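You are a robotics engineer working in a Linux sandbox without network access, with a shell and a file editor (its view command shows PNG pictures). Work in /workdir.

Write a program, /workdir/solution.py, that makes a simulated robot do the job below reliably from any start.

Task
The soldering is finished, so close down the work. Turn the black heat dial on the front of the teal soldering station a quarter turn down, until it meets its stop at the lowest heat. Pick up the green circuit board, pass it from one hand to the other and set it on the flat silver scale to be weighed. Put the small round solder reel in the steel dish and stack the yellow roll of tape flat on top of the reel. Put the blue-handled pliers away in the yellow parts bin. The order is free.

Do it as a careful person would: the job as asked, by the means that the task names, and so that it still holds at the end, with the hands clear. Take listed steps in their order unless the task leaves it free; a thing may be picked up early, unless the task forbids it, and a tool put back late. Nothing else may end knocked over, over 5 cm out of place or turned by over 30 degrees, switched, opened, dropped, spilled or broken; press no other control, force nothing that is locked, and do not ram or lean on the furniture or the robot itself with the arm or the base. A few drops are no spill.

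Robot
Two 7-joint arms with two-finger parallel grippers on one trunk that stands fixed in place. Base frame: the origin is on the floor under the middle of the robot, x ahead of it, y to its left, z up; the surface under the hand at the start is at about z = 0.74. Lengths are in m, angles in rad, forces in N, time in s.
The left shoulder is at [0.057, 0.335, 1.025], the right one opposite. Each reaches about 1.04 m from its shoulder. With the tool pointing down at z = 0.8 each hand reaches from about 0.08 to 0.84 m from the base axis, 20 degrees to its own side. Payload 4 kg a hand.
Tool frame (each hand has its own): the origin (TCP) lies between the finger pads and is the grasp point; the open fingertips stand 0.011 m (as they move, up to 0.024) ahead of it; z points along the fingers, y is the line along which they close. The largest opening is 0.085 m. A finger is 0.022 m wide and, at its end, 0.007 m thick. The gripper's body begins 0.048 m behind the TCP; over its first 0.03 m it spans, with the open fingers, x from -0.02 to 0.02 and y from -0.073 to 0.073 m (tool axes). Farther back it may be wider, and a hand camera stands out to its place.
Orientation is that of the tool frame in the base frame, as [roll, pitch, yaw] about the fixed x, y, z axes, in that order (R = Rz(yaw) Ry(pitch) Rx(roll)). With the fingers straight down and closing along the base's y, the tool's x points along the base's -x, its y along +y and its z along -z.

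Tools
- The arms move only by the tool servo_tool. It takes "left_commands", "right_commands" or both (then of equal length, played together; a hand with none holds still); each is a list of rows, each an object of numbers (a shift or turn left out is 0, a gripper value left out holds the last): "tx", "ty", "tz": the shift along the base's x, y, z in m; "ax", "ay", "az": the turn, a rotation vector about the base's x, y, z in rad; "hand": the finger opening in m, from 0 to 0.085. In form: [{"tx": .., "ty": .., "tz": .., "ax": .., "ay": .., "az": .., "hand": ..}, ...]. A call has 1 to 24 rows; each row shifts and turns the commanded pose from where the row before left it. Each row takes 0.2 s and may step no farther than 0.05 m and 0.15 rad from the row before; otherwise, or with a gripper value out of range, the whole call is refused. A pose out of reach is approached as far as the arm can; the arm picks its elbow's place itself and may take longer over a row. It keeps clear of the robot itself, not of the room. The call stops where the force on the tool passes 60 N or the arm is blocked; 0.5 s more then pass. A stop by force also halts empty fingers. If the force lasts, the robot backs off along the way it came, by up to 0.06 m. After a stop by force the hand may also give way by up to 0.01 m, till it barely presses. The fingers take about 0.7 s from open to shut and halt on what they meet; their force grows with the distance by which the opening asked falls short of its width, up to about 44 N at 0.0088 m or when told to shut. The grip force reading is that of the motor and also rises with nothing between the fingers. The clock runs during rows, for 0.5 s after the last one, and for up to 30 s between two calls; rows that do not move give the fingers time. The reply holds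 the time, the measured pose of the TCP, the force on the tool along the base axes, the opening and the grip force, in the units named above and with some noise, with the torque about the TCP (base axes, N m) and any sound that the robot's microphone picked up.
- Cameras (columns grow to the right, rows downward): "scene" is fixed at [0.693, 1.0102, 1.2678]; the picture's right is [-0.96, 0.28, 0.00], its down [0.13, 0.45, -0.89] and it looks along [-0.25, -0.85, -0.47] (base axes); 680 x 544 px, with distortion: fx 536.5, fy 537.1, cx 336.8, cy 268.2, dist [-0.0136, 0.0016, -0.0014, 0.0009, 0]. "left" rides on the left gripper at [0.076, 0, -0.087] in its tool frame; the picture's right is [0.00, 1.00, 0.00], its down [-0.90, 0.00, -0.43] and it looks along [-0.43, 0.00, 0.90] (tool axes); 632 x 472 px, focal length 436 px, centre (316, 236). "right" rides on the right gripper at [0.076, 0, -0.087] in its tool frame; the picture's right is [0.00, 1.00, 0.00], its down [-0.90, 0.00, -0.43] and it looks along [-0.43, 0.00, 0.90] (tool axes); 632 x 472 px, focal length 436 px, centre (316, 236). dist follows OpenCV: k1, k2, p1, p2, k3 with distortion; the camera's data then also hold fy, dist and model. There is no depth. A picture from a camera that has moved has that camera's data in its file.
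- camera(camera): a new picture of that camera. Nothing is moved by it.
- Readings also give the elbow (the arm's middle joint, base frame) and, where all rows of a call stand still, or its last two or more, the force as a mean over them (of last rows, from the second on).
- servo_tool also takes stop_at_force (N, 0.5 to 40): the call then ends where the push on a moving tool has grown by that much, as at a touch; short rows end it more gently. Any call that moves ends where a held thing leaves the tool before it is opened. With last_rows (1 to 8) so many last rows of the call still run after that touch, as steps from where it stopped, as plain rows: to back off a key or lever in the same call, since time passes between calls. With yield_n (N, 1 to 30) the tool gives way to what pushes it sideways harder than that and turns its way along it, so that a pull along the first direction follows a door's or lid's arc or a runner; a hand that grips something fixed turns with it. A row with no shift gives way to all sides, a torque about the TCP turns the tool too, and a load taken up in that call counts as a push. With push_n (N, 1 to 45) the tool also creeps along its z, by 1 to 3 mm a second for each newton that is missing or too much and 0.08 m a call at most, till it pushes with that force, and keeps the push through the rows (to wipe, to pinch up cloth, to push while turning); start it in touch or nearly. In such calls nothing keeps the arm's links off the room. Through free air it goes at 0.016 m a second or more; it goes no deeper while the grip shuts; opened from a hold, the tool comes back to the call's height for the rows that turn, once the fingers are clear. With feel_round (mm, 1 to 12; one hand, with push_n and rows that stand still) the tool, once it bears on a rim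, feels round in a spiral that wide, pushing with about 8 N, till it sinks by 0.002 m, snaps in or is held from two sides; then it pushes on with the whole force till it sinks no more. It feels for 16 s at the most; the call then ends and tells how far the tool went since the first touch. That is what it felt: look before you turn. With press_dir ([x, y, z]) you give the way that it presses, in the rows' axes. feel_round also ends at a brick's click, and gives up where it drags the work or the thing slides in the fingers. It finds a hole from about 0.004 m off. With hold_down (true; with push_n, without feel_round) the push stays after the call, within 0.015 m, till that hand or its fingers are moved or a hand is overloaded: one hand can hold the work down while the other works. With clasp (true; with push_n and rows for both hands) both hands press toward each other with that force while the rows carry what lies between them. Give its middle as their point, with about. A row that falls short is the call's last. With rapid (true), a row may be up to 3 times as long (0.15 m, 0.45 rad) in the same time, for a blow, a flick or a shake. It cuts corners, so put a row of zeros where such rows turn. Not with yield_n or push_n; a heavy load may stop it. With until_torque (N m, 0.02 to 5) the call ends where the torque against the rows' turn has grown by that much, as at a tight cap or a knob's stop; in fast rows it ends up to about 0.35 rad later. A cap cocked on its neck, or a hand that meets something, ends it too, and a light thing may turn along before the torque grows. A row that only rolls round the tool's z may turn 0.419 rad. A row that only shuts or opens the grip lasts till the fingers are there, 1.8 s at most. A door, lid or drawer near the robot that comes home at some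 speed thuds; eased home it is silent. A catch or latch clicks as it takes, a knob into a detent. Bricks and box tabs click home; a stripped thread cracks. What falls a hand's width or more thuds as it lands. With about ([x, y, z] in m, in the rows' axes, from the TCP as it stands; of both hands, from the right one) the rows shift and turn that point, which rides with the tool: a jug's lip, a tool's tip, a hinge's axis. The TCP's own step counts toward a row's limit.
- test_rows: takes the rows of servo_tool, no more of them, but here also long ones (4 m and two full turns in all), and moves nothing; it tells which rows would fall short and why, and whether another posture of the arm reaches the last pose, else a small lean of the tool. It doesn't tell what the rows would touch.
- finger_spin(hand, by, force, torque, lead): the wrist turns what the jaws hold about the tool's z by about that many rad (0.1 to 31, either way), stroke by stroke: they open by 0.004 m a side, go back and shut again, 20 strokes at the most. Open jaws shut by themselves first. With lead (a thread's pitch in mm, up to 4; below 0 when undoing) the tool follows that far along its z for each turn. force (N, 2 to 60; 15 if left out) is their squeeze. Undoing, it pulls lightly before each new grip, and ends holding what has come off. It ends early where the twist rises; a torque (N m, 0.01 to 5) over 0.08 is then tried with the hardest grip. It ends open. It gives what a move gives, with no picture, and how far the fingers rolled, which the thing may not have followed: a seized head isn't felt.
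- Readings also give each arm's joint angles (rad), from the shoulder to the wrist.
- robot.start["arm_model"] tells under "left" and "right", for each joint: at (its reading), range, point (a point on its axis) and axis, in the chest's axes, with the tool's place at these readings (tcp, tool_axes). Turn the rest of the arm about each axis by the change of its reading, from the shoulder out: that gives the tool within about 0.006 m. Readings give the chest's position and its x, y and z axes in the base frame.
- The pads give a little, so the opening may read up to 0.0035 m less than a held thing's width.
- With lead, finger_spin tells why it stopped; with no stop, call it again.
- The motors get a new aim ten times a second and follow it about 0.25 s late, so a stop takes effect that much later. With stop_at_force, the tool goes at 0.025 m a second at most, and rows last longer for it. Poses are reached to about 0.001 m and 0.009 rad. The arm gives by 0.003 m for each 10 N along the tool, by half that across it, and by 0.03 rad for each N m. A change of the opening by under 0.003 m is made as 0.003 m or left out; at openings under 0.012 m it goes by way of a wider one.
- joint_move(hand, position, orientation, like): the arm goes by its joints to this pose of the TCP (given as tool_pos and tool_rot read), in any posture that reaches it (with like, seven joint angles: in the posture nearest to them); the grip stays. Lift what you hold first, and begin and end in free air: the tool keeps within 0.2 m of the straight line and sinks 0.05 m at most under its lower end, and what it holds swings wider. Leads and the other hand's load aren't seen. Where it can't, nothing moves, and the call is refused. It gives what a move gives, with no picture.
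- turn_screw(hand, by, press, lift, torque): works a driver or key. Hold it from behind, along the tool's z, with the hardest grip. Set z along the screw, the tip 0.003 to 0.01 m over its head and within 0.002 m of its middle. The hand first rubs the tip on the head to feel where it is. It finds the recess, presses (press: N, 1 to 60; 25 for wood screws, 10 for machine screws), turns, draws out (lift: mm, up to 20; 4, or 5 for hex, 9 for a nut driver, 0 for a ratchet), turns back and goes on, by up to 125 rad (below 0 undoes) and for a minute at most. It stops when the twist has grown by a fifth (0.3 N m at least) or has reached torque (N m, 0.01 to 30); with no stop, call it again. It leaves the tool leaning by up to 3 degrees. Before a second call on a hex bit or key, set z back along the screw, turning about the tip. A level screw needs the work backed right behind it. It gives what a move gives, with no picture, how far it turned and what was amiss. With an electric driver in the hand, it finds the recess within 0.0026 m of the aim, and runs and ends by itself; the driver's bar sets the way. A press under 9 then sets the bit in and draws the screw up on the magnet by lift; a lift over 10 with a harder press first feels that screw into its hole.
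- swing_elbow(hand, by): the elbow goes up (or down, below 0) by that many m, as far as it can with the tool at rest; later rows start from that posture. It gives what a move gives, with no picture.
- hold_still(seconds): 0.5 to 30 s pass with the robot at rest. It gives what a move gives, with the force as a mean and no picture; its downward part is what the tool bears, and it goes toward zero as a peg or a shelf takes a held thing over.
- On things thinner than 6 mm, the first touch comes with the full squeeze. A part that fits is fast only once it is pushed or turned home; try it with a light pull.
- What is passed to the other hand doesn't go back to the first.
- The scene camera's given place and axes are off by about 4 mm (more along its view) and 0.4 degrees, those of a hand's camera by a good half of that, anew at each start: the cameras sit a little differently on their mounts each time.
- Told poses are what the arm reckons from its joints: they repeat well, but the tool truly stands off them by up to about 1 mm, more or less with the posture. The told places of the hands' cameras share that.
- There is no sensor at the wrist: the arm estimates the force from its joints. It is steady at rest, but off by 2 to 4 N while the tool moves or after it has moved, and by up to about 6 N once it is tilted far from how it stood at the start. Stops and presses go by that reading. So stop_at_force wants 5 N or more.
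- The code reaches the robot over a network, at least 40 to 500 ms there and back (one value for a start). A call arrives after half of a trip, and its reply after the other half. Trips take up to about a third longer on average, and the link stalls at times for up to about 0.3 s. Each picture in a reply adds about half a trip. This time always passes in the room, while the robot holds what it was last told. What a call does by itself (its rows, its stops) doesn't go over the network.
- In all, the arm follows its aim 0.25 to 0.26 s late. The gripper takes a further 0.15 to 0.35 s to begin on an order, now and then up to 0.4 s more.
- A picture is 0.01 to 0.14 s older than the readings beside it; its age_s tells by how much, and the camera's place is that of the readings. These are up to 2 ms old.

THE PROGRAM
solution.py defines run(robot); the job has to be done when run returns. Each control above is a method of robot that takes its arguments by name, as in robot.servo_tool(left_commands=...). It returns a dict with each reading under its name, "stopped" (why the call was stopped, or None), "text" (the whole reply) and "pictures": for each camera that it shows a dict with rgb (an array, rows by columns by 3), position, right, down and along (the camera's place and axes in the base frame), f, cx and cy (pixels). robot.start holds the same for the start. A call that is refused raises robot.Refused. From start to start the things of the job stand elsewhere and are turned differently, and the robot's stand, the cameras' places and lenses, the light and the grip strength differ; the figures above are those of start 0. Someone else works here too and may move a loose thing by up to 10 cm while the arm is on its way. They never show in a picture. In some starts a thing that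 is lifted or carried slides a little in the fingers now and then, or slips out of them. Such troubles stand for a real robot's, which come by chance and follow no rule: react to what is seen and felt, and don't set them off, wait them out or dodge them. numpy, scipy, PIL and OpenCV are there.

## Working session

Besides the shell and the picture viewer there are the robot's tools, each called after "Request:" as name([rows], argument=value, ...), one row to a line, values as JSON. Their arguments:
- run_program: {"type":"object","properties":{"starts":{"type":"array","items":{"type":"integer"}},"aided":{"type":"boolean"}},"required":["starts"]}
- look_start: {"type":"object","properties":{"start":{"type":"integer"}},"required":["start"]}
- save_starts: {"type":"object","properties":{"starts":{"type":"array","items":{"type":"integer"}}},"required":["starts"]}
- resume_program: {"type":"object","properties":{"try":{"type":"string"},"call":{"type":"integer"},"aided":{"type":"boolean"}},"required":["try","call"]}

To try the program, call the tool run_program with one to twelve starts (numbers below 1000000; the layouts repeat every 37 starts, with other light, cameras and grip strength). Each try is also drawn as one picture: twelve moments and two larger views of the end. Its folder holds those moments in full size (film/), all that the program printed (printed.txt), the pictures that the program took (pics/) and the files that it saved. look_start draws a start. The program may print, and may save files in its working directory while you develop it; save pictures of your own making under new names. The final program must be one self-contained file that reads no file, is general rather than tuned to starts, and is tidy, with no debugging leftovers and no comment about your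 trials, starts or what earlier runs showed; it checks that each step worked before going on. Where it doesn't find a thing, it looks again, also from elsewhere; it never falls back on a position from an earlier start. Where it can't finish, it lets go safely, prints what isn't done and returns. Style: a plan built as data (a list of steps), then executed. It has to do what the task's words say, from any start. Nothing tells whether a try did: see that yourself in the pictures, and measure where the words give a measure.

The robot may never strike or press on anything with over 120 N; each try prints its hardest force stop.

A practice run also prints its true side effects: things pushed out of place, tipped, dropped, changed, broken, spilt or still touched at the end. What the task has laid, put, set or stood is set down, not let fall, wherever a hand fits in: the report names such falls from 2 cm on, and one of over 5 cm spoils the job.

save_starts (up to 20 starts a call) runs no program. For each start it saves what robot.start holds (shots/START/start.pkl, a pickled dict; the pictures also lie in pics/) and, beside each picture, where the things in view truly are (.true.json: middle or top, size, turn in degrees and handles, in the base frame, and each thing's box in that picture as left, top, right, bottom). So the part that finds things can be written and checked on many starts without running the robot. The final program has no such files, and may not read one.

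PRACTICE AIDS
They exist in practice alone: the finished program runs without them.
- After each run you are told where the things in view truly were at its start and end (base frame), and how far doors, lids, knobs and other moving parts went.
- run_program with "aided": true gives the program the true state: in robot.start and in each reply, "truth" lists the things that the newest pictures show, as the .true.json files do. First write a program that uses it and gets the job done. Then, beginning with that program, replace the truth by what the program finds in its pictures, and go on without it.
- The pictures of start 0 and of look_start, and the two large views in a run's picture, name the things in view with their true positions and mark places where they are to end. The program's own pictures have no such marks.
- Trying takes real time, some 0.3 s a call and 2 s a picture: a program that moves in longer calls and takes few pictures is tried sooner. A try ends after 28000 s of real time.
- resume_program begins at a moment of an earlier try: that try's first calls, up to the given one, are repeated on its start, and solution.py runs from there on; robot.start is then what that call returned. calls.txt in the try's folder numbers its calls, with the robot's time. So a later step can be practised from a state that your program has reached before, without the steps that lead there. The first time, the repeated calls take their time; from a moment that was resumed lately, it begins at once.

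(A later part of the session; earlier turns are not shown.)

```bash
cd /workdir/dev; cat p4_arm.py p5_bench.py
```

```text
# ----------------------------------------------------------------------------------------- arms

WRIST_LENGTH = 0.3095           # from the wrist's middle to the TCP
STRETCH = (0.254, 0.726)        # usable distances from shoulder to wrist
UPPER_ARM, FOREARM = 0.421, 0.314
WRIST_BIAS = 0.35               # the wrist's roll that comes from the elbow standing outward
PARKING = np.array([0.42, 0.6, 1.1])
EASY_JOINTS = [-0.9, 0.4, -0.4, 1.4, 0.15, 1.4, 0.0]
TRAVEL_HEIGHT = 0.94
FINGER_ROOM = 0.0145            # how far beyond a thing's width the fingers open
SQUEEZE = 0.012                 # how far under a thing's width the fingers are told to close


@dataclass(frozen=True, eq=False)
class Pose:
    """A pose of the TCP. With no tilt or roll the fingers point down.

    yaw is the bearing of the camera's side and counts whole turns of the wrist;
    tilt swings the fingers toward that side, roll swings them along their closing line.
    """
    pos: np.ndarray
    yaw: float
    tilt: float = 0.0
    roll: float = 0.0

    @property
    def frame(self):
        angles = [self.yaw, -self.tilt, np.pi + self.roll]
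        return Frame(self.pos, Rotation.from_euler("ZYX", angles).as_matrix())

    def shifted(self, shift):
        return replace(self, pos=self.pos + shift)

    def at_height(self, height):
        return self.shifted((height - self.pos[2]) * UP)

    def toward(self, other, share):
        pairs = zip(vars(self).values(), vars(other).values())
        return Pose(*(a + (b - a) * share for a, b in pairs))

    def turn_to(self, other):
        return abs(other.yaw - self.yaw) + np.hypot(other.tilt - self.tilt, other.roll - self.roll)


def lean(up):
    """Tilt and roll of a tool in whose axes this vector points up."""
    return float(np.arcsin(np.clip(up[0], -1, 1))), float(np.arctan2(-up[1], -up[2]))


def pose_of(frame, yaw=0.0):
    """The pose of a tool frame, counting whole turns so as to come nearest to this yaw."""
    return Pose(frame.pos, yaw + wrap(frame.yaw - yaw), *lean(frame.rot[2]))


def tool_with(point, at, yaw, tilt=0.0, roll=0.0):
    """The pose in which a point of the tool frame lies at a place."""
    pose = Pose(np.array(at, float), yaw, tilt, roll)
    return pose.shifted(-pose.frame.rot @ point)


class Link:
    """The robot and its newest readings."""

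    def __init__(self, robot):
        self.robot, self.readings = robot, robot.start

    def call(self, tool, **arguments):
        try:
            reply = getattr(self.robot, tool)(**arguments)
        except self.robot.Refused as refusal:
            raise Trouble(f"{tool} was refused: {refusal}") from refusal
        if "left_tool_pos" in reply:
            self.readings = reply
        return reply


class Arm:
    def __init__(self, link, name, side):
        self.link, self.name, self.side = link, name, side
        start = link.robot.start
        self.shoulder = np.add(start["chest position"], start["arm_model"][name]["point"][1])
        self.yaw = self.yaw_by_joints()
        self.mount = np.zeros(3)    # correction of the camera's place, in its own axes
        self.wood = None            # the bench's colour in its camera
        self.load = None            # the thing that it holds, ...
        self.load_width = 0.0       # ... its width between the pads ...
        self.hold = None            # ... and that thing's frame in the tool frame

    def reading(self, key):
        return self.link.readings[f"{self.name}_{key}"]

    def yaw_by_joints(self):
        roll = self.reading("joint angles")[6] + WRIST_BIAS
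        return bearing(self.tool.pos - self.shoulder) - self.side * roll

    @property
    def twisted(self):
        """Whether shoulder or wrist have swung over, so that joints may run into their ends."""
        joints = self.reading("joint angles")
        return max(abs(joints[2]), abs(joints[4])) > 1.5 or joints[5] < 0

    @property
    def parked(self):
        return np.linalg.norm(self.tool.pos - PARKING * [1, self.side, 1]) < 0.02

    @property
    def tool(self):
        rot = Rotation.from_euler("xyz", self.reading("tool_rot")).as_matrix()
        return Frame(np.array(self.reading("tool_pos"), float), rot)

    @property
    def pose(self):
        return pose_of(self.tool, self.yaw)

    @property
    def opening(self):
        return self.reading("grip_width")

    @property
    def carried(self):
        return self.tool.carry(self.hold)

    def to_wrist(self, pose):
        return pose.pos - WRIST_LENGTH * pose.frame.rot[:, 2] - self.shoulder

    def spin(self, pose):
        """How far the wrist is turned from the middle of its range."""
        return pose.yaw - bearing(pose.pos - self.shoulder) + self.side * WRIST_BIAS

    def bend(self, pose):
        """The angle between forearm and tool, with the elbow up."""
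        wrist = self.to_wrist(pose)
        stretch = np.linalg.norm(wrist)
        slope = np.arcsin(wrist[2] / stretch) - np.arccos(
            (FOREARM ** 2 + stretch ** 2 - UPPER_ARM ** 2) / (2 * FOREARM * stretch))
        forearm = np.cos(slope) * heading(bearing(wrist)) + np.sin(slope) * UP
        return np.arccos(forearm @ pose.frame.rot[:, 2])

    def strain(self, pose):
        """0 for an easy pose, more near the arm's limits, infinite beyond them."""
        wrist, spin = self.to_wrist(pose), abs(self.spin(pose))
        stretch = np.linalg.norm(wrist)
        if not (STRETCH[0] <= stretch <= STRETCH[1] and spin < 3.0):
            return np.inf
        elbow_over_shoulder = ramp(np.linalg.norm(wrist - UPPER_ARM * UP), 0.37, 0.3)
        return float(ramp(stretch, 0.69, STRETCH[1]) + ramp(stretch, 0.28, STRETCH[0])
                     + 3 * ramp(spin, 2.1, 3.0) + 3 * ramp(self.bend(pose), deg(108), deg(120))
                     + 0.6 * elbow_over_shoulder)

    def effort(self, pose):
        return self.strain(pose) + 0.1 * self.pose.turn_to(pose)

    def unwound(self, pose):
        """The same pose without whole turns of the wrist."""
        return replace(pose, yaw=pose.yaw - self.spin(pose) + wrap(self.spin(pose)))

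    def within_reach(self, pose):
        """The pose, drawn toward or away from the shoulder as far as the arm needs."""
        wrist = self.to_wrist(pose)
        out = np.hypot(*wrist[:2])
        limits = np.sqrt(np.maximum(np.square(STRETCH) - wrist[2] ** 2, 0))
        return pose.shifted((np.clip(out, *limits) - out) * heading(bearing(wrist)))

    def line(self, start, goal, shift, angle, ease=False):
        """Poses from start to goal, no farther apart than this shift and angle."""
        length = max(np.linalg.norm(goal.pos - start.pos) / shift, start.turn_to(goal) / angle)
        count = max(1, int(np.ceil(length * (1.5 if ease else 1))))
        shares = np.arange(1, count) / count
        shares = shares ** 2 * (3 - 2 * shares) if ease else shares
        return [self.within_reach(start.toward(goal, share)) for share in shares] + [goal]

    def path(self, goals, shift, angle, ease=False):
        poses = [self.pose]
        for goal in goals:
            poses += self.line(poses[-1], goal, shift, angle, ease)
        return poses

    @staticmethod
    def rows(poses):
        frames = [pose.frame for pose in poses]
        moves = [np.r_[b.pos - a.pos, Rotation.from_matrix(b.rot @ a.rot.T).as_rotvec()]
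                 for a, b in zip(frames, frames[1:])]
        return [dict(zip(("tx", "ty", "tz", "ax", "ay", "az"), move.tolist())) for move in moves]

    def can_follow(self, goals):
        for coarse in (1, 1.5, 2, 3, 4, 8):
            rows = self.rows(self.path(goals, 0.1 * coarse, 0.4 * min(coarse, 4)))
            if len(rows) <= 24:
                break
        try:
            reply = self.link.call("test_rows", **{f"{self.name}_commands": rows[:24]})
        except Trouble:
            return False
        return f"{self.name} hand would fall short" not in reply

    def send(self, rows, **options):
        reply = self.link.call("servo_tool", **{f"{self.name}_commands": rows}, **options)
        return reply["stopped"]

    def check_load(self, stopped=None):
        lost = "left the tool" in (stopped or "")
        if self.load and (lost or self.opening < self.load_width - 0.7 * SQUEEZE):
            thing, where, self.load = self.load, self.carried.pos, None
            raise Dropped(thing, where)

    def play(self, poses, opening=None, **options):
        """Run through poses; the reason of an early stop, or None."""
        fine = poses[:1]
        for pose in poses[1:]:
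            parts = int(np.linalg.norm(pose.pos - fine[-1].pos) / 0.049) + 1
            fine += [fine[-1].toward(pose, (k + 1) / parts) for k in range(parts)]
        rows = self.rows(fine)
        if opening is not None:
            rows[0]["hand"] = float(opening)
        for first in range(0, len(rows), 24):
            stopped = self.send(rows[first:first + 24], **options)
            last = fine[first:first + 25]
            self.yaw = (last[0].yaw + last[-1].yaw) / 2
            self.yaw = self.pose.yaw
            self.check_load(stopped)
            if stopped:
                return stopped
        return None

    def move(self, *goals, opening=None, pace=1.0):
        gentle = self.load is not None
        shift, angle = (0.035, 0.11) if gentle else (0.045, 0.14)
        stopped = self.play(self.path(goals, pace * shift, angle, gentle), opening)
        goal = goals[-1]
        if not stopped and 0.005 < np.linalg.norm(self.tool.pos - goal.pos) < 0.025:
            stopped = self.play(self.path([goal], pace * shift, angle))
        if stopped:
            raise Trouble(f"the {self.name} arm was stopped: {stopped}")
        if np.linalg.norm(self.tool.pos - goal.pos) > 0.008 or self.pose.turn_to(goal) > 0.08:
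            raise OutOfReach(f"the {self.name} arm does not reach its place")

    def creep(self, goal, near, force=7.0, step=0.004):
        """Go slowly toward the goal till something resists; how far it stays short of the goal.

        The force reading wavers, so a stop that is not near the goal has to come twice.
        """
        short = np.inf
        for _ in range(4):
            stopped = self.play(self.path([goal], step, 0.03), stop_at_force=force)
            before, short = short, float(np.linalg.norm(goal.pos - self.tool.pos))
            if not stopped or short < near or before - short < 0.003:
                break
        return short

    def set_fingers(self, opening):
        self.send([{"hand": float(np.clip(opening, 0, FULLY_OPEN))}])

    def route(self, goal):
        """Up, across and down: the way of an empty hand."""
        here = self.pose
        if apart(here.pos, goal.pos) < 0.025 and here.turn_to(goal) < 0.3:
            return [goal]
        rise = [here.at_height(TRAVEL_HEIGHT)] * int(here.pos[2] < TRAVEL_HEIGHT - 0.005)
        over = [goal.at_height(TRAVEL_HEIGHT)] * int(goal.pos[2] < TRAVEL_HEIGHT - 0.005)
        return [self.within_reach(pose) for pose in rise + over] + [goal]

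    def travel(self, goal, opening=None):
        route = self.route(goal)
        opening = None if self.load else opening
        if opening is not None and self.tool.pos[2] < TRAVEL_HEIGHT - 0.05 and len(route) > 1:
            self.move(route.pop(0))
        self.move(*route, opening=opening)

    def roam(self, goal):
        """Travel to a pose high above the bench, or as near to it as the arm gets."""
        try:
            self.travel(goal, FULLY_OPEN)
        except OutOfReach:
            if self.tool.pos[2] < min(TRAVEL_HEIGHT, goal.pos[2]) - 0.02:
                raise

    def park(self):
        """Go up and out to the arm's own side, into a posture that leaves all joints room."""
        place = PARKING * [1, self.side, 1]
        level = Pose(place, bearing(place - self.shoulder) - self.side * WRIST_BIAS)
        angles = Rotation.from_matrix(level.frame.rot).as_euler("xyz")
        if not self.parked:
            self.roam(replace(level, yaw=level.yaw + np.clip(self.spin(self.pose), -1.2, 1.2)))
        for _ in range(3):
            if self.load or (self.parked and not self.twisted):
                return
            with suppress(Trouble):     # a way for the joints is not always found at once
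                self.link.call("joint_move", hand=self.name, position=place.tolist(),
                               orientation=angles.tolist(), like=EASY_JOINTS)
                self.yaw = self.yaw_by_joints()
        if not self.parked:
            raise OutOfReach(f"the {self.name} arm does not get out of the way")

    def raw_view(self, reply=None):
        reply = reply or self.link.call("camera", camera=self.name)
        view = View(reply["pictures"][self.name], self.tool, self.wood)
        if self.wood is None:
            self.wood = view.wood
        return view

    def adjust(self, view, opening):
        """Correct the view's camera place and mask the fingers in it."""
        view.camera = Frame(view.camera.pos + view.camera.rot @ self.mount, view.camera.rot)
        for part in finger_parts(opening):
            view.hide(view.tool.place(part), 3)
        return view

    def look(self):
        return self.adjust(self.raw_view(), self.opening)


# ------------------------------------------------------------- what is known of the bench

BENCH_MIDDLE = np.array([0.55, 0.0, BENCH])
BENCH_RADIUS = 0.75
OPEN_SPACE = np.array([0.8, 0.68, np.inf])      # tall things stand beyond these bounds

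# Places from which a hand surveys the bench: x, y and yaw toward the arm's own side, z, tilt
LOOKOUTS = ((0.41, 0.14, -180, 1.14, 17), (0.41, 0.42, -130, 1.14, 17), (0.62, 0.22, 0, 1.12, 42))
MORE_LOOKOUTS = ((0.56, 0.0, 0, 1.1, 20), (0.4, 0.0, -120, 1.05, 20), (0.6, 0.42, 20, 1.1, 25))


@lru_cache
def hand_points(opening):
    """Points all over a hand, in the tool frame."""
    share = np.linspace(0, 1, 5)[:, None, None, None]
    cloud = [(part[:, None] * share + part * (1 - share)).reshape(-1, 3)
             for part in finger_parts(opening)]
    return np.unique(np.round(np.vstack(cloud + [HAND_BODY]) / 0.002), axis=0) * 0.002


def overhang(points):
    """How far the points reach out of the open space over the bench, along each axis."""
    beyond = points - np.clip(points, -OPEN_SPACE, OPEN_SPACE)
    return beyond.max(0) + beyond.min(0)


def outside(thing, frame, points):
    """How far points lie outside a thing's ground plan; negative within it."""
    local = frame.local(points)
    if not thing.period:
        return np.hypot(local[..., 0], local[..., 1]) - thing.radius
    return (abs(local[..., :2]) - abs(thing.body[:, :2]).max(0)).max(-1)


class Bench:
    def __init__(self, robot):
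        self.link = Link(robot)
        self.left, self.right = self.arms = Arm(self.link, "left", 1), Arm(self.link, "right", -1)
        self.places = {}        # thing -> its frame when it was last seen
        self.forms = {}         # thing -> the shape that it had then
        self.survey, self.recent = [], deque(maxlen=6)      # views
        self.misses = []        # tool poses at which a grip went wrong
        self.board_passed = False

    @property
    def free_arms(self):
        return [arm for arm in self.arms if not arm.load]

    def other(self, arm):
        return self.right if arm is self.left else self.left

    def holder(self, thing):
        return next((arm for arm in self.arms if arm.load is thing), None)

    def take_turn(self, arm):
        """Make room for an arm, and undo its twist."""
        if not self.other(arm).load:
            self.other(arm).park()
        if arm.twisted and not arm.load:
            arm.park()

    def within(self, container, points, inset=0.0):
        if container not in self.places or self.holder(container):
            return np.zeros(np.shape(points)[:-1], bool)
        return outside(container, self.places[container], points) < -inset

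    def ground(self, thing, spots):
        """The level at which a thing would stand on these spots."""
        level = np.full(spots.shape[:-1], BENCH)
        if thing.width:
            for support, height in ((SCALE, SCALE.height), (DISH, DISH_FLOOR), (BIN, BIN_FLOOR)):
                level = np.where(self.within(support, spots), BENCH + height, level)
        if thing is TAPE and REEL in self.places:
            top = self.places[REEL].pos[2] + REEL.height
            level = np.where(self.within(REEL, spots), top, level)
        return level

    def clearance(self, points, ignore=(), hollow=False):
        """The least distance from the points to the things whose places are known."""
        least = 1.0
        for thing, frame in self.places.items():
            if thing not in ignore and not self.holder(thing):
                side = outside(thing, frame, points)
                above = points[..., 2] - frame.pos[2] - thing.height
                if thing is BIN:        # its front is cut down aslant
                    slanted = (frame.local(points) - BIN_RIM[2]) @ (X + UP) / np.sqrt(2)
                    above = np.maximum(above, slanted)
                gaps = [side]
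                if hollow and thing in WALL_SLOPES:     # all points inside will do as well
                    gaps.append(WALL_SLOPES[thing] * above - side - 0.0025)
                least = min(least, np.maximum(gaps, above).reshape(len(gaps), -1).min(1).max())
        return least

    def clutter(self, points):
        """For each point, whether all views that show it show something other than the bench."""
        taken = np.ones(points.shape[:-1])
        for view in (*self.survey, *self.recent):
            pixels = view.pixels(points)
            bare = view.read(view.clear, pixels) * (1 - view.read(view.tint("clutter"), pixels))
            taken = np.minimum(taken, 1 - bare)
        return taken

    # ---- looking

    def look(self, arm):
        view = arm.look()
        if arm.load:
            self.measure_hold(arm, view)
            view.hide(arm.carried.place(arm.load.body), 6)
        self.recent.append(view)
        return view

    def measure_hold(self, arm, view):
        """See how the thing lies in the fingers; it can only slide and pivot between the pads."""
        thing, tool, believed = arm.load, arm.tool, arm.carried
        closing = tool.rot[:, 1]
        ways = np.vstack([shifts(np.cross(closing, UP), UP), turns(closing)])
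        freedom = np.vstack([ways * np.c_[[0.005, 0.005, 0.1]], 0.001 * shifts(closing)])
        if thing.period:
            freedom = np.vstack([freedom, 0.02 * turns(UP)])
        pads = tool.pos + 0.012 * tool.rot[:, 2]
        twists = box(steps(0.018, 0.003), steps(0.015, 0.003), steps(0.6, 0.1)) @ ways
        sighting = preferring(
            view.best_fit(thing, believed.pick(None), freedom, 0.2),
            lambda: view.best_fit(thing, believed.nudged(twists, pads), freedom, 0.2))
        if sighting:
            arm.hold = tool.relative(sighting.frame)
        return sighting

    def note(self, thing, frame, form=None):
        """Remember where a thing is; unless it clearly does not, it stands on what is under it."""
        self.forms[thing] = form or thing
        known = self.places.get(thing, frame).yaw
        yaw = known + wrap(frame.yaw - known, thing.period) if thing.period else 0.0
        standing = upright([*frame.pos[:2], self.ground(thing, frame.pos)], yaw)
        tumbled = frame.slant > deg(8) or abs(frame.pos[2] - standing.pos[2]) > 0.007
        self.places[thing] = frame if thing.width and tumbled else standing

    def lies_flat(self, thing):
        frame = self.places[thing]
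        return frame.slant < deg(8) and abs(frame.pos[2] - self.ground(thing, frame.pos)) < 0.007

    def sight(self, view, thing, radius=0.14):
        """Look for a thing in a view, at and around its last place."""
        known = self.places[thing]
        sighting = preferring(
            view.best_fit(thing, known.pick(None), sliding(thing), 0.18),
            lambda: view.find(thing, known.pos, radius, partial(self.ground, thing), 0.45))
        if isinstance(view, Stereo):
            sighting = preferring(
                sighting, lambda: view.find_tumbled(thing, known.pos, radius, 0.45))
        if sighting:
            self.note(thing, sighting.frame, sighting.form)
        return sighting

    def scan(self, views, thing):
        """The best sighting of a thing anywhere on the bench; it is noted if it is sure."""
        ground = partial(self.ground, thing)
        sightings = [view.find(thing, BENCH_MIDDLE, BENCH_RADIUS, ground, 0.65) for view in views]
        best = best_of(s for s in sightings if s and s.sure and s.seen > 0.6)
        if best:
            self.note(thing, best.frame, best.form)
        return best or best_of(sightings)

    def go_to_lookout(self, arm, lookout):
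        x, y, yaw, z, tilt = lookout
        arm.roam(Pose(np.array([x, y * arm.side, z]), deg(yaw * arm.side), deg(tilt)))

    def first_survey(self):
        raw = {arm: [arm.raw_view(self.link.robot.start)] for arm in self.arms}
        for lookout, arm in product(LOOKOUTS, self.arms):
            self.go_to_lookout(arm, lookout)
            raw[arm].append(arm.raw_view())
        for arm, views in raw.items():
            arm.mount = mount_error(views)
            self.survey += [arm.adjust(view, FULLY_OPEN) for view in views]
        for thing in THINGS:
            self.scan(self.survey, thing)

    def search(self, thing):
        """Look all over the bench for a thing, and then closely at what might be it."""
        hints = []
        self.places.pop(thing, None)
        for lookouts in (LOOKOUTS, MORE_LOOKOUTS):
            for arm, lookout in product(self.free_arms, lookouts):
                self.take_turn(arm)
                self.go_to_lookout(arm, lookout)
                hint = self.scan([self.look(arm)], thing)
                if thing in self.places:
                    return
                if hint:
                    hints.append(hint)
            for _ in range(2):
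                hint = best_of(hints)
                if hint:
                    self.note(thing, hint.frame)
                    if self.examine(thing):
                        return
                    del self.places[thing]
                    hints = [h for h in hints if apart(h.frame.pos, hint.frame.pos) > 0.06]
        raise Trouble(f"the {thing.name} cannot be found")

    def view_from_above(self, point, distance, best_tilt, swing):
        """Bring a camera to look down at a point; an arm that holds something keeps it level."""
        aim = np.array([0.076, 0, -0.087]) + distance * np.array([-0.33, 0, 0.944])
        hand, options = hand_points(FULLY_OPEN), []
        for arm in [arm for arm in self.arms if arm.load] or self.arms:
            yaws = [arm.pose.yaw + swing, *(bearing(point - arm.shoulder) + steps(2.4, 0.8))]
            tilts = [arm.pose.tilt] if arm.load else deg([20, 5, -10, 35, 50])
            for yaw, tilt in product(yaws, tilts):
                pose = tool_with(aim, point, yaw, tilt)
                excess = overhang(pose.frame.place(hand))
                pose = arm.unwound(pose.shifted(-excess))
                cost = (arm.strain(pose) + 0.2 * abs(pose.yaw - yaws[0]) + 2 * abs(tilt - best_tilt)
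                        + 0.3 * apart(point, arm.shoulder) + 12 * np.linalg.norm(excess)
                        + np.linalg.norm(pose.pos - arm.tool.pos))
                options.append((cost, arm, pose))
        arm, pose = self.choose(options, Arm.route, "a place to look from")
        arm.roam(pose)
        return self.look(arm)

    def choose(self, options, way, what):
        """The cheapest (cost, arm, pose, ...) whose way the arm can follow."""
        for cost, arm, *poses in sorted(options, key=lambda option: option[0])[:30]:
            if np.isfinite(cost):
                self.take_turn(arm)
                if arm.can_follow(way(arm, *poses)):
                    return arm, poses[0]
        raise OutOfReach(f"no arm can reach {what}")

    def examine(self, thing):
        """Look for a thing from two sides of its last place; whether it lies thereabouts."""
        place, views = self.places[thing].pos, []
        for distance, tilt, swing in ((0.25, deg(20), 0.0), (0.29, deg(-10), 0.8)):
            views.append(self.view_from_above(place, distance + thing.radius, tilt, swing))
            if not thing.width and self.sight(views[-1], thing, 0.2):
                return True
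        if not thing.width:
            return False
        for support in (SCALE, DISH, BIN):
            if self.within(support, place, -0.03):
                self.sight(views[0], support)
        if any(self.sight(view, thing, 0.2) for view in (Stereo(views), *views[::-1])):
            return True
        form = ON_EDGE.get(thing)
        standing = form and Stereo(views).find(form, place, 0.2, partial(self.ground, form), 0.6)
        if standing and standing.plausible:
            self.note(thing, standing.frame)
            raise OnEdge(thing, standing.frame)
        return False

    def locate(self, thing):
        if thing not in self.places or not self.examine(thing):
            self.search(thing)

    def place_of(self, thing):
        if thing not in self.places:
            self.search(thing)
        return self.places[thing]
```

```bash
cd /workdir/dev; sed -n 1,360p p6_tasks.py
```

```text
# --------------------------------------------------------------------------- picking and placing

CARRY_LEVEL = BENCH + 0.05      # a carried thing's underside clears the small parts on the bench
SAG = 0.015                     # how far a carried thing may slide down between the pads
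TIP_CLEARANCE = 0.0025          # of the fingertips over the level on which a thing stands
PLIERS_GRIP = -0.005            # along the pliers, near their centre of weight
HANDLE_WIDTH = 0.0135
GIVER_GRIP, TAKER_GRIP = 0.019, 0.009   # to either side of the board's middle
TAKER_TILT, TAKER_STANDOFF = deg(55), 0.12
PAN_OFFSET = 0.015              # the scale's display and key lie along its near edge


class Purpose(Enum):
    PLACE = auto()      # to set the thing on its support
    PASS = auto()       # to hold it out to the other hand
    SHIFT = auto()      # to get it out of an awkward place, by any grip that will do


class Site(NamedTuple):
    """A place for the fingers, in a thing's frame."""
    spot: np.ndarray    # the point of the underside that comes between the pads
    yaw: float
    width: float        # at which the fingers come to a halt
    tilts: tuple        # degrees by which the hand may lean
    rolls: tuple = (0,)
    give: float = 0.0   # how much wider the thing is before it is squeezed
    cost: float = 0.0


class Grip(NamedTuple):
    site: Site
    pose: Pose
    opening: float      # of the fingers on their way in


def grip_pose(width, spot, yaw, tilt=0.0, roll=0.0):
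    """Fingertips just clear of the ground, with the pads on both sides of a spot."""
    rise = TIP_CLEARANCE + 0.011 * abs(np.sin(tilt)) + (width / 2 + 0.008) * abs(np.sin(roll))
    tip = spot + rise * UP + (0.0095 - rise) * np.tan(tilt) * heading(yaw)
    return tool_with(tip_reach(width) * UP, tip, yaw, tilt, roll)


def grip_sites(thing, form, purpose):
    """Where the fingers can go on a thing that has this form."""
    if not thing.period:
        for yaw in deg(np.arange(0, 360, 15)):
            yield Site(np.zeros(3), yaw, thing.width, (0, -12, 12, -24, 24))
    for end in (0, np.pi):
        if thing is BOARD and purpose is Purpose.PASS:
            yield Site(GIVER_GRIP * heading(end), end, thing.width, (0, -10, -20, -30), (0, -4, 4))
        elif thing is BOARD:
            tilts = (0, -10, -20, -30, 15, 30)
            yield Site(np.zeros(3), end, thing.width, tilts, (0, -4, 4))
            if purpose is Purpose.SHIFT:
                yield Site(np.zeros(3), end + np.pi / 2, BOARD_LENGTH, tilts, cost=1.0)
        elif thing is PLIERS:
            tilts, spread = (0, -8, 8, -16, 16), form.width - thing.width
            yield Site(PLIERS_GRIP * X, end, thing.width, tilts, (0, -5, 5), spread)
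            for handle in form.lines if purpose is Purpose.SHIFT or spread < 0.007 else ():
                middle = handle.mean(0)
                along = bearing(np.linalg.svd(handle - middle)[2][0])
                yield Site(middle * (X + Y), along + end, HANDLE_WIDTH, tilts, (0, -6, 6, -12, 12),
                           cost=3.0)


def grips(bench, thing, purpose):
    """Ways to take a thing where it lies, each with a cost."""
    least_room = -0.004 if purpose is Purpose.SHIFT else 0.003
    for site in grip_sites(thing, bench.forms[thing], purpose):
        opening = min(site.width + site.give + FINGER_ROOM, FULLY_OPEN)
        fingers = np.vstack(finger_parts(opening))
        for tilt, roll in product(deg(site.tilts), deg(site.rolls)):
            pose = grip_pose(site.width + site.give / 2, site.spot, site.yaw, tilt, roll)
            tool = bench.places[thing].carry(pose.frame)
            lift = max(0.0, BENCH + 0.001 - tool.place(fingers)[:, 2].min())
            pose = pose_of(tool).shifted(lift * UP)
            room, crowd = crowding(bench, thing, pose, opening)
            lean_cost = 3 * abs(tilt) + abs(pose.tilt) + 20 * abs(roll) + 5 * abs(pose.roll)
            if room > least_room:
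                yield site.cost + lean_cost + 200 * lift + crowd, Grip(site, pose, opening)


def crowding(bench, thing, pose, opening):
    """A gripping hand's room from known things, and a cost for all that is in its way."""
    tip, across = tip_reach(opening), steps(0.013, 0.0065)
    pads = box(across, opening / 2 + np.r_[0.002, 0.007, 0.012, 0.017], tip - np.r_[0.004, 0.016])
    links = box(across, opening / 2 + np.r_[0.022, 0.034], (tip - 0.036,))
    probes = np.vstack([pads, links, pads * MIRROR, links * MIRROR])
    place, points = bench.places[thing].pos, pose.frame.place(hand_points(opening))
    ignored = [thing] + [under for under in (SCALE, REEL) if bench.within(under, place)]
    room = bench.clearance(points[points[:, 2] > place[2] + 0.008], ignored, hollow=True)
    misses = sum(apart(missed.pos, pose.pos) < 0.015 and abs(wrap(missed.yaw - pose.yaw)) < 0.4
                 for missed in bench.misses)
    clutter = bench.clutter(pose.frame.place(probes)).mean()
    return room, 12 * ramp(room, 0.012, -0.004) ** 2 + 8 * clutter + 3 * misses


def plan_grip(bench, thing, arms, purpose, onward):
    """The best arm and grip. onward(arm, hold) lists (cost, pose) for where the thing goes next."""
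    options, goals = [], {}
    for (cost, grip), arm in product(grips(bench, thing, purpose), arms):
        pose = arm.unwound(grip.pose)
        cost += arm.effort(pose) + apart(pose.pos, arm.shoulder)
        if np.isfinite(cost + arm.strain(pose.shifted(0.05 * UP))):
            hold = pose.frame.relative(bench.places[thing])
            alike = np.c_[hold.rot, hold.pos] if thing.period else hold.rot[:, 2]
            key = arm, *np.round(alike, 2).flat
            if key not in goals:
                goals[key] = min(onward(arm, hold), key=lambda choice: choice[0])
            options.append((cost + goals[key][0], arm, grip._replace(pose=pose), goals[key][1]))

    def way(arm, grip, goal):
        lifted = [arm.within_reach(pose.shifted(0.05 * UP)) for pose in (grip.pose, goal)]
        return arm.route(grip.pose) + lifted
    return bench.choose(options, way, f"the {thing.name}")


def following(pose, before, after):
    """A pose that has moved along with a thing."""
    spin = wrap(after.yaw - before.yaw)
    pos = after.pos + turn(spin * UP) @ (pose.pos - before.pos)
    return replace(pose, pos=pos, yaw=pose.yaw + spin)


def has_moved(before, after, distance=0.012, angle=0.1):
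    return apart(before.pos, after.pos) > distance or abs(wrap(after.yaw - before.yaw)) > angle


def close_in(bench, arm, thing, grip):
    """Bring the open fingers down around a thing, looking at it on the way; whether they are."""
    pose, upward = grip.pose, bench.places[thing].rot[:, 2]
    for height in (0.1, 0.035):
        before = bench.places[thing]
        above = pose.shifted(0.035 * upward + (height - 0.035) * UP)
        arm.travel(arm.within_reach(above), grip.opening)
        if not bench.sight(bench.look(arm), thing):
            bench.locate(thing)
            return False
        if has_moved(before, bench.places[thing], angle=0.15):
            return False
        pose = following(pose, before, bench.places[thing])
    arm.move(pose.shifted(0.028 * upward))
    short = arm.creep(pose, 0.005)
    before = bench.places[thing]
    bench.sight(bench.look(arm), thing)
    moved = has_moved(before, bench.places[thing], 0.005)
    if moved or short > (0.005 if bench.lies_flat(thing) else 0.009):
        arm.move(arm.within_reach(pose.shifted(0.06 * upward)), pace=0.5)
        if not moved:
            bench.misses.append(pose)
            bench.locate(thing)
        return False
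    if short > 0.002:
        arm.move(arm.pose.shifted(0.002 * upward))
    return True


def grasp(arm, thing, frame, spot, width):
    """Close the fingers on a spot of a thing and check by their opening that they have it."""
    wide = arm.opening
    arm.set_fingers(width - SQUEEZE)
    if not -0.006 < arm.opening - width < 0.0035:
        found = arm.opening
        arm.set_fingers(wide)
        raise Trouble(f"the fingers closed to {found * 1000:.0f} mm on the {thing.name}")
    hold = arm.tool.relative(frame)
    arm.load, arm.load_width = thing, width
    arm.hold = Frame(hold.pos - hold.place(spot[None])[0] * Y, hold.rot)


def pick_up(bench, thing, arms, purpose, onward):
    bench.place_of(thing)
    for _ in range(5):
        arm, grip = plan_grip(bench, thing, arms, purpose, onward)
        if close_in(bench, arm, thing, grip):
            grasp(arm, thing, bench.places[thing], grip.site.spot, grip.site.width)
            return arm
    raise Trouble(f"the fingers do not get around the {thing.name}")


def holding_at(arm, hold, spot, yaw, roll=0.0):
    """The pose that holds a thing level, with its underside at the spot."""
    tilt, level_roll = lean(hold.rot[:, 2])
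    return arm.unwound(tool_with(hold.pos, spot, yaw, tilt, level_roll + roll))


def carry_way(bench, arm, goal):
    """Up, across and to the goal's place, no higher than needed to clear what is on the bench."""
    load = arm.hold.place(arm.load.body)
    points = np.vstack([hand_points(arm.opening), load, load - SAG * goal.frame.rot[2]])
    here = arm.pose
    level = [CARRY_LEVEL - (load @ pose.frame.rot[2]).min() for pose in (here, goal)]
    for height in max(*level, goal.pos[2]) + np.arange(0, 0.2, 0.005):
        ends = [arm.within_reach(pose.at_height(height)) for pose in (here, goal)]
        poses = ends[:1] + arm.line(*ends, 0.02, 0.2)
        if bench.clearance(np.vstack([pose.frame.place(points) for pose in poses])) > 0.009:
            break
    return ends


def way_to_rest(bench, arm, rest):
    return carry_way(bench, arm, rest) + [rest]


def carry(bench, arm, goal):
    arm.move(*carry_way(bench, arm, goal))


def rest_poses(bench, support, arm, hold, yaws=None):
    """Ways to set a held thing on its support, each with a cost."""
    frame = bench.places[support]
    spot = frame.pos + {DISH: DISH_FLOOR, BIN: BIN_FLOOR}.get(support, support.height) * UP
    if support is BIN:
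        for end, roll in product((0, np.pi), deg([0, -4, 4])):
            pose = holding_at(arm, hold, spot, frame.yaw + end, roll)
            knuckles = frame.local(pose.frame.place(-0.075 * UP[None])[0])
            pose = pose.shifted(-knuckles[1] * frame.rot[:, 1])
            room = bench.clearance(pose.frame.place(HAND_BODY), [PLIERS], hollow=True)
            yield arm.effort(pose) + 25 * abs(roll) + 10 * ramp(room, 0.004, -0.004), pose
        return
    if support is SCALE:
        spot += PAN_OFFSET * heading(frame.yaw) * np.sign(np.cos(frame.yaw))
    for yaw in yaws or bearing(spot - arm.shoulder) + deg(np.arange(-180, 180, 30)):
        pose = holding_at(arm, hold, spot, yaw)
        yield arm.effort(pose) + 0.4 * abs(arm.spin(pose)), pose


def set_down(bench, arm, support):
    """Carry the arm's load to its support, see that this is still there, and set the load on it."""
    for _ in range(4):
        before = bench.place_of(support)
        options = [(cost, arm, pose) for cost, pose in rest_poses(bench, support, arm, arm.hold)]
        _, rest = bench.choose(options, partial(way_to_rest, bench), f"the {support.name}")
        back = {DISH: 0.02, REEL: 0.05, SCALE: 0.08}.get(support, 0.0)
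        carry(bench, arm, rest.shifted(0.04 * UP - back * heading(rest.yaw)))
        if bench.sight(bench.look(arm), support) and not has_moved(before, bench.places[support]):
            break
        bench.locate(support)
        if not has_moved(before, bench.places[support]):
            bench.take_turn(arm)
            carry(bench, arm, rest.shifted(0.04 * UP))
            break
    else:
        raise Trouble(f"the {support.name} does not stay where it was seen")
    poses = [pose for _, pose in rest_poses(bench, support, arm, arm.hold, [rest.yaw])]
    lower(bench, arm, min(poses, key=rest.turn_to), 0.115 if support is BIN else 0.034)


def lower(bench, arm, rest, feel_from, early=0.012):
    """Bring the load down till it rests, at most so much early; let go and lift the hand clear."""
    thing, beyond = arm.load, 0.01
    over = arm.within_reach(rest.at_height(max(arm.tool.pos[2], rest.pos[2] + feel_from)))
    arm.move(over)
    arm.move(rest.shifted(feel_from * UP), pace=0.6)
    short = arm.creep(rest.shifted(-beyond * UP), beyond + 0.003, 6.0, 0.003)
    if not 0.002 < short < beyond + early:
        arm.move(over, pace=0.6)
        raise Trouble(f"the {thing.name} did not come to rest at the expected height")
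    arm.load = None
    bench.note(thing, arm.carried)
    arm.set_fingers(arm.opening + (0.01 if thing is PLIERS else FINGER_ROOM))
    arm.move(arm.within_reach(arm.pose.shifted(0.1 * UP)), pace=0.5)


def poses_at(arm, hold, spot=BENCH_MIDDLE):
    """Ways to hold a thing level at a spot, each with a cost."""
    for yaw in deg(np.arange(-180, 180, 30)):
        pose = holding_at(arm, hold, spot, yaw)
        yield arm.effort(pose), pose


def put_aside(bench, arm):
    """Set the arm's load on a bare part of the bench, with room for a hand to take it again."""
    grid = box(np.arange(0.15, 0.88, 0.004), np.arange(-0.6, 0.6, 0.004), (BENCH,))
    clutter = KDTree(grid[bench.clutter(grid) > 0.5, :2])
    spots = box(np.arange(0.3, 0.72, 0.02), np.arange(-0.45, 0.46, 0.02), (BENCH,))
    options = []
    for _, pose in poses_at(arm, arm.hold):
        lying = upright(np.zeros(3), pose.frame.carry(arm.hold).yaw)
        plans = spots[:, None] + lying.place(bench.forms[arm.load].body[::4]) * (X + Y)
        costs = 10 * ramp(clutter.query(plans[..., :2])[0].min(1), 0.045, 0.0) ** 2
        costs += 2 * apart(spots, BENCH_MIDDLE) + apart(spots, arm.tool.pos)
        for best in np.argsort(costs)[:40]:
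            rest = holding_at(arm, arm.hold, spots[best], pose.yaw)
            hand = rest.frame.place(hand_points(FULLY_OPEN))
            room = min(bench.clearance(np.vstack([plans[best], hand])),
                       clutter.query(hand[hand[:, 2] < CARRY_LEVEL, :2])[0].min() + 0.01)
            options.append((costs[best] + arm.effort(rest) + 10 * ramp(room, 0.03, 0.0), arm, rest))
    _, rest = bench.choose(options, partial(way_to_rest, bench), "a free spot")
    carry(bench, arm, rest)
    lower(bench, arm, rest, 0.045, early=0.04)


def lay_flat(bench, thing, standing):
    """Take a round thing off its edge with a leaning hand and set it down the right way up.

    It has tipped away from the dish's rim, so that is where its top faces.
    """
    outward = standing.pos - bench.place_of(DISH).pos
    away = -outward if bench.within(DISH, standing.pos) else outward
    face = standing.rot[:, 0] * np.sign(standing.rot[:, 0] @ away)
    underside = standing.pos + thing.radius * UP - thing.height / 2 * face
    frame = Frame(underside, turn(np.pi / 2 * np.cross(UP, face)))
    opening, options = thing.width + FINGER_ROOM, []
    for arm, tilt in product(bench.free_arms, deg([55, 48, 62])):
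        grip = grip_pose(thing.width, 0.01 * face, bearing(face), tilt)
        pose = arm.unwound(pose_of(frame.carry(grip.frame)))
        crowd = crowding(bench, thing, pose, opening)[1]
        options.append((arm.effort(pose) + crowd + 10 * abs(tilt - deg(55)), arm, pose))
    arm, pose = bench.choose(options, Arm.route, f"the standing {thing.name}")
    arm.travel(pose.shifted(-0.045 * pose.frame.rot[:, 2]), opening)
    if arm.creep(pose, 0.004) > 0.004:
        raise Trouble(f"the fingers do not get around the standing {thing.name}")
    grasp(arm, thing, frame, np.zeros(3), thing.width)
    put_aside(bench, arm)


def fetch(bench, thing, arms, purpose, onward):
    """Pick a thing up. If it lies awkwardly, either hand first shifts it to a free spot."""
    try:
        return pick_up(bench, thing, arms, purpose, onward)
    except OutOfReach:
        put_aside(bench, pick_up(bench, thing, bench.arms, Purpose.SHIFT, poses_at))
        bench.locate(thing)
        return pick_up(bench, thing, arms, purpose, onward)


def put(bench, thing, support, arms=None):
    bench.place_of(support)
    arm = bench.holder(thing) or fetch(bench, thing, arms or bench.arms, Purpose.PLACE,
                                       partial(rest_poses, bench, support))
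    set_down(bench, arm, support)


# ------------------------------------------------------------------------------------ handing over

def taking_pose(giver_pose, board):
    """The pose in which the other hand takes the free end of the board."""
    along = board.rot[:, 0] * np.sign(board.rot[:, 0] @ heading(giver_pose.yaw))
    tip = giver_pose.pos + tip_reach(BOARD.width) * giver_pose.frame.rot[:, 2]
    given = (tip - board.pos) @ along
    spot = board.pos + along * min(-TAKER_GRIP, given - GIVER_GRIP - TAKER_GRIP)
    return grip_pose(BOARD.width, spot, giver_pose.yaw, TAKER_TILT)


def offer_poses(bench, giver, hold):
    """Ways to hold the board out to the other hand, low over a free spot, each with a cost."""
    taker = bench.other(giver)
    spots = box(np.arange(0.48, 0.69, 0.04), np.arange(-0.2, 0.13, 0.04), (BENCH,))
    under = spots[:, None] + np.vstack([circle(r, 0.002, 12) for r in (0.02, 0.045, 0.07)])
    costs = 5 * bench.clutter(under).mean(1) + 2 * apart(spots, bench.places[SCALE].pos)
    costs += [3 * ramp(bench.clearance(points), 0.01, -0.01) for points in under]
    for (spot, cost), yaw in product(zip(spots, costs), deg([45, 60, 75])):
        pose = holding_at(giver, hold, spot + (CARRY_LEVEL - BENCH) * UP, giver.side * yaw)
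        taking = taker.unwound(taking_pose(pose, pose.frame.carry(hold)))
        standoff = taking.shifted(-TAKER_STANDOFF * taking.frame.rot[:, 2])
        cost += giver.strain(pose) + sum(map(taker.strain, (taking, standoff)))
        cost += 10 * ramp(bench.clearance(taking.frame.place(HAND_BODY)), 0.02, 0.005)
        cost += 3 * sum(apart(missed.pos, pose.pos) < 0.05 for missed in bench.misses)
        yield cost + 0.5 * abs(yaw - deg(60)), pose
```

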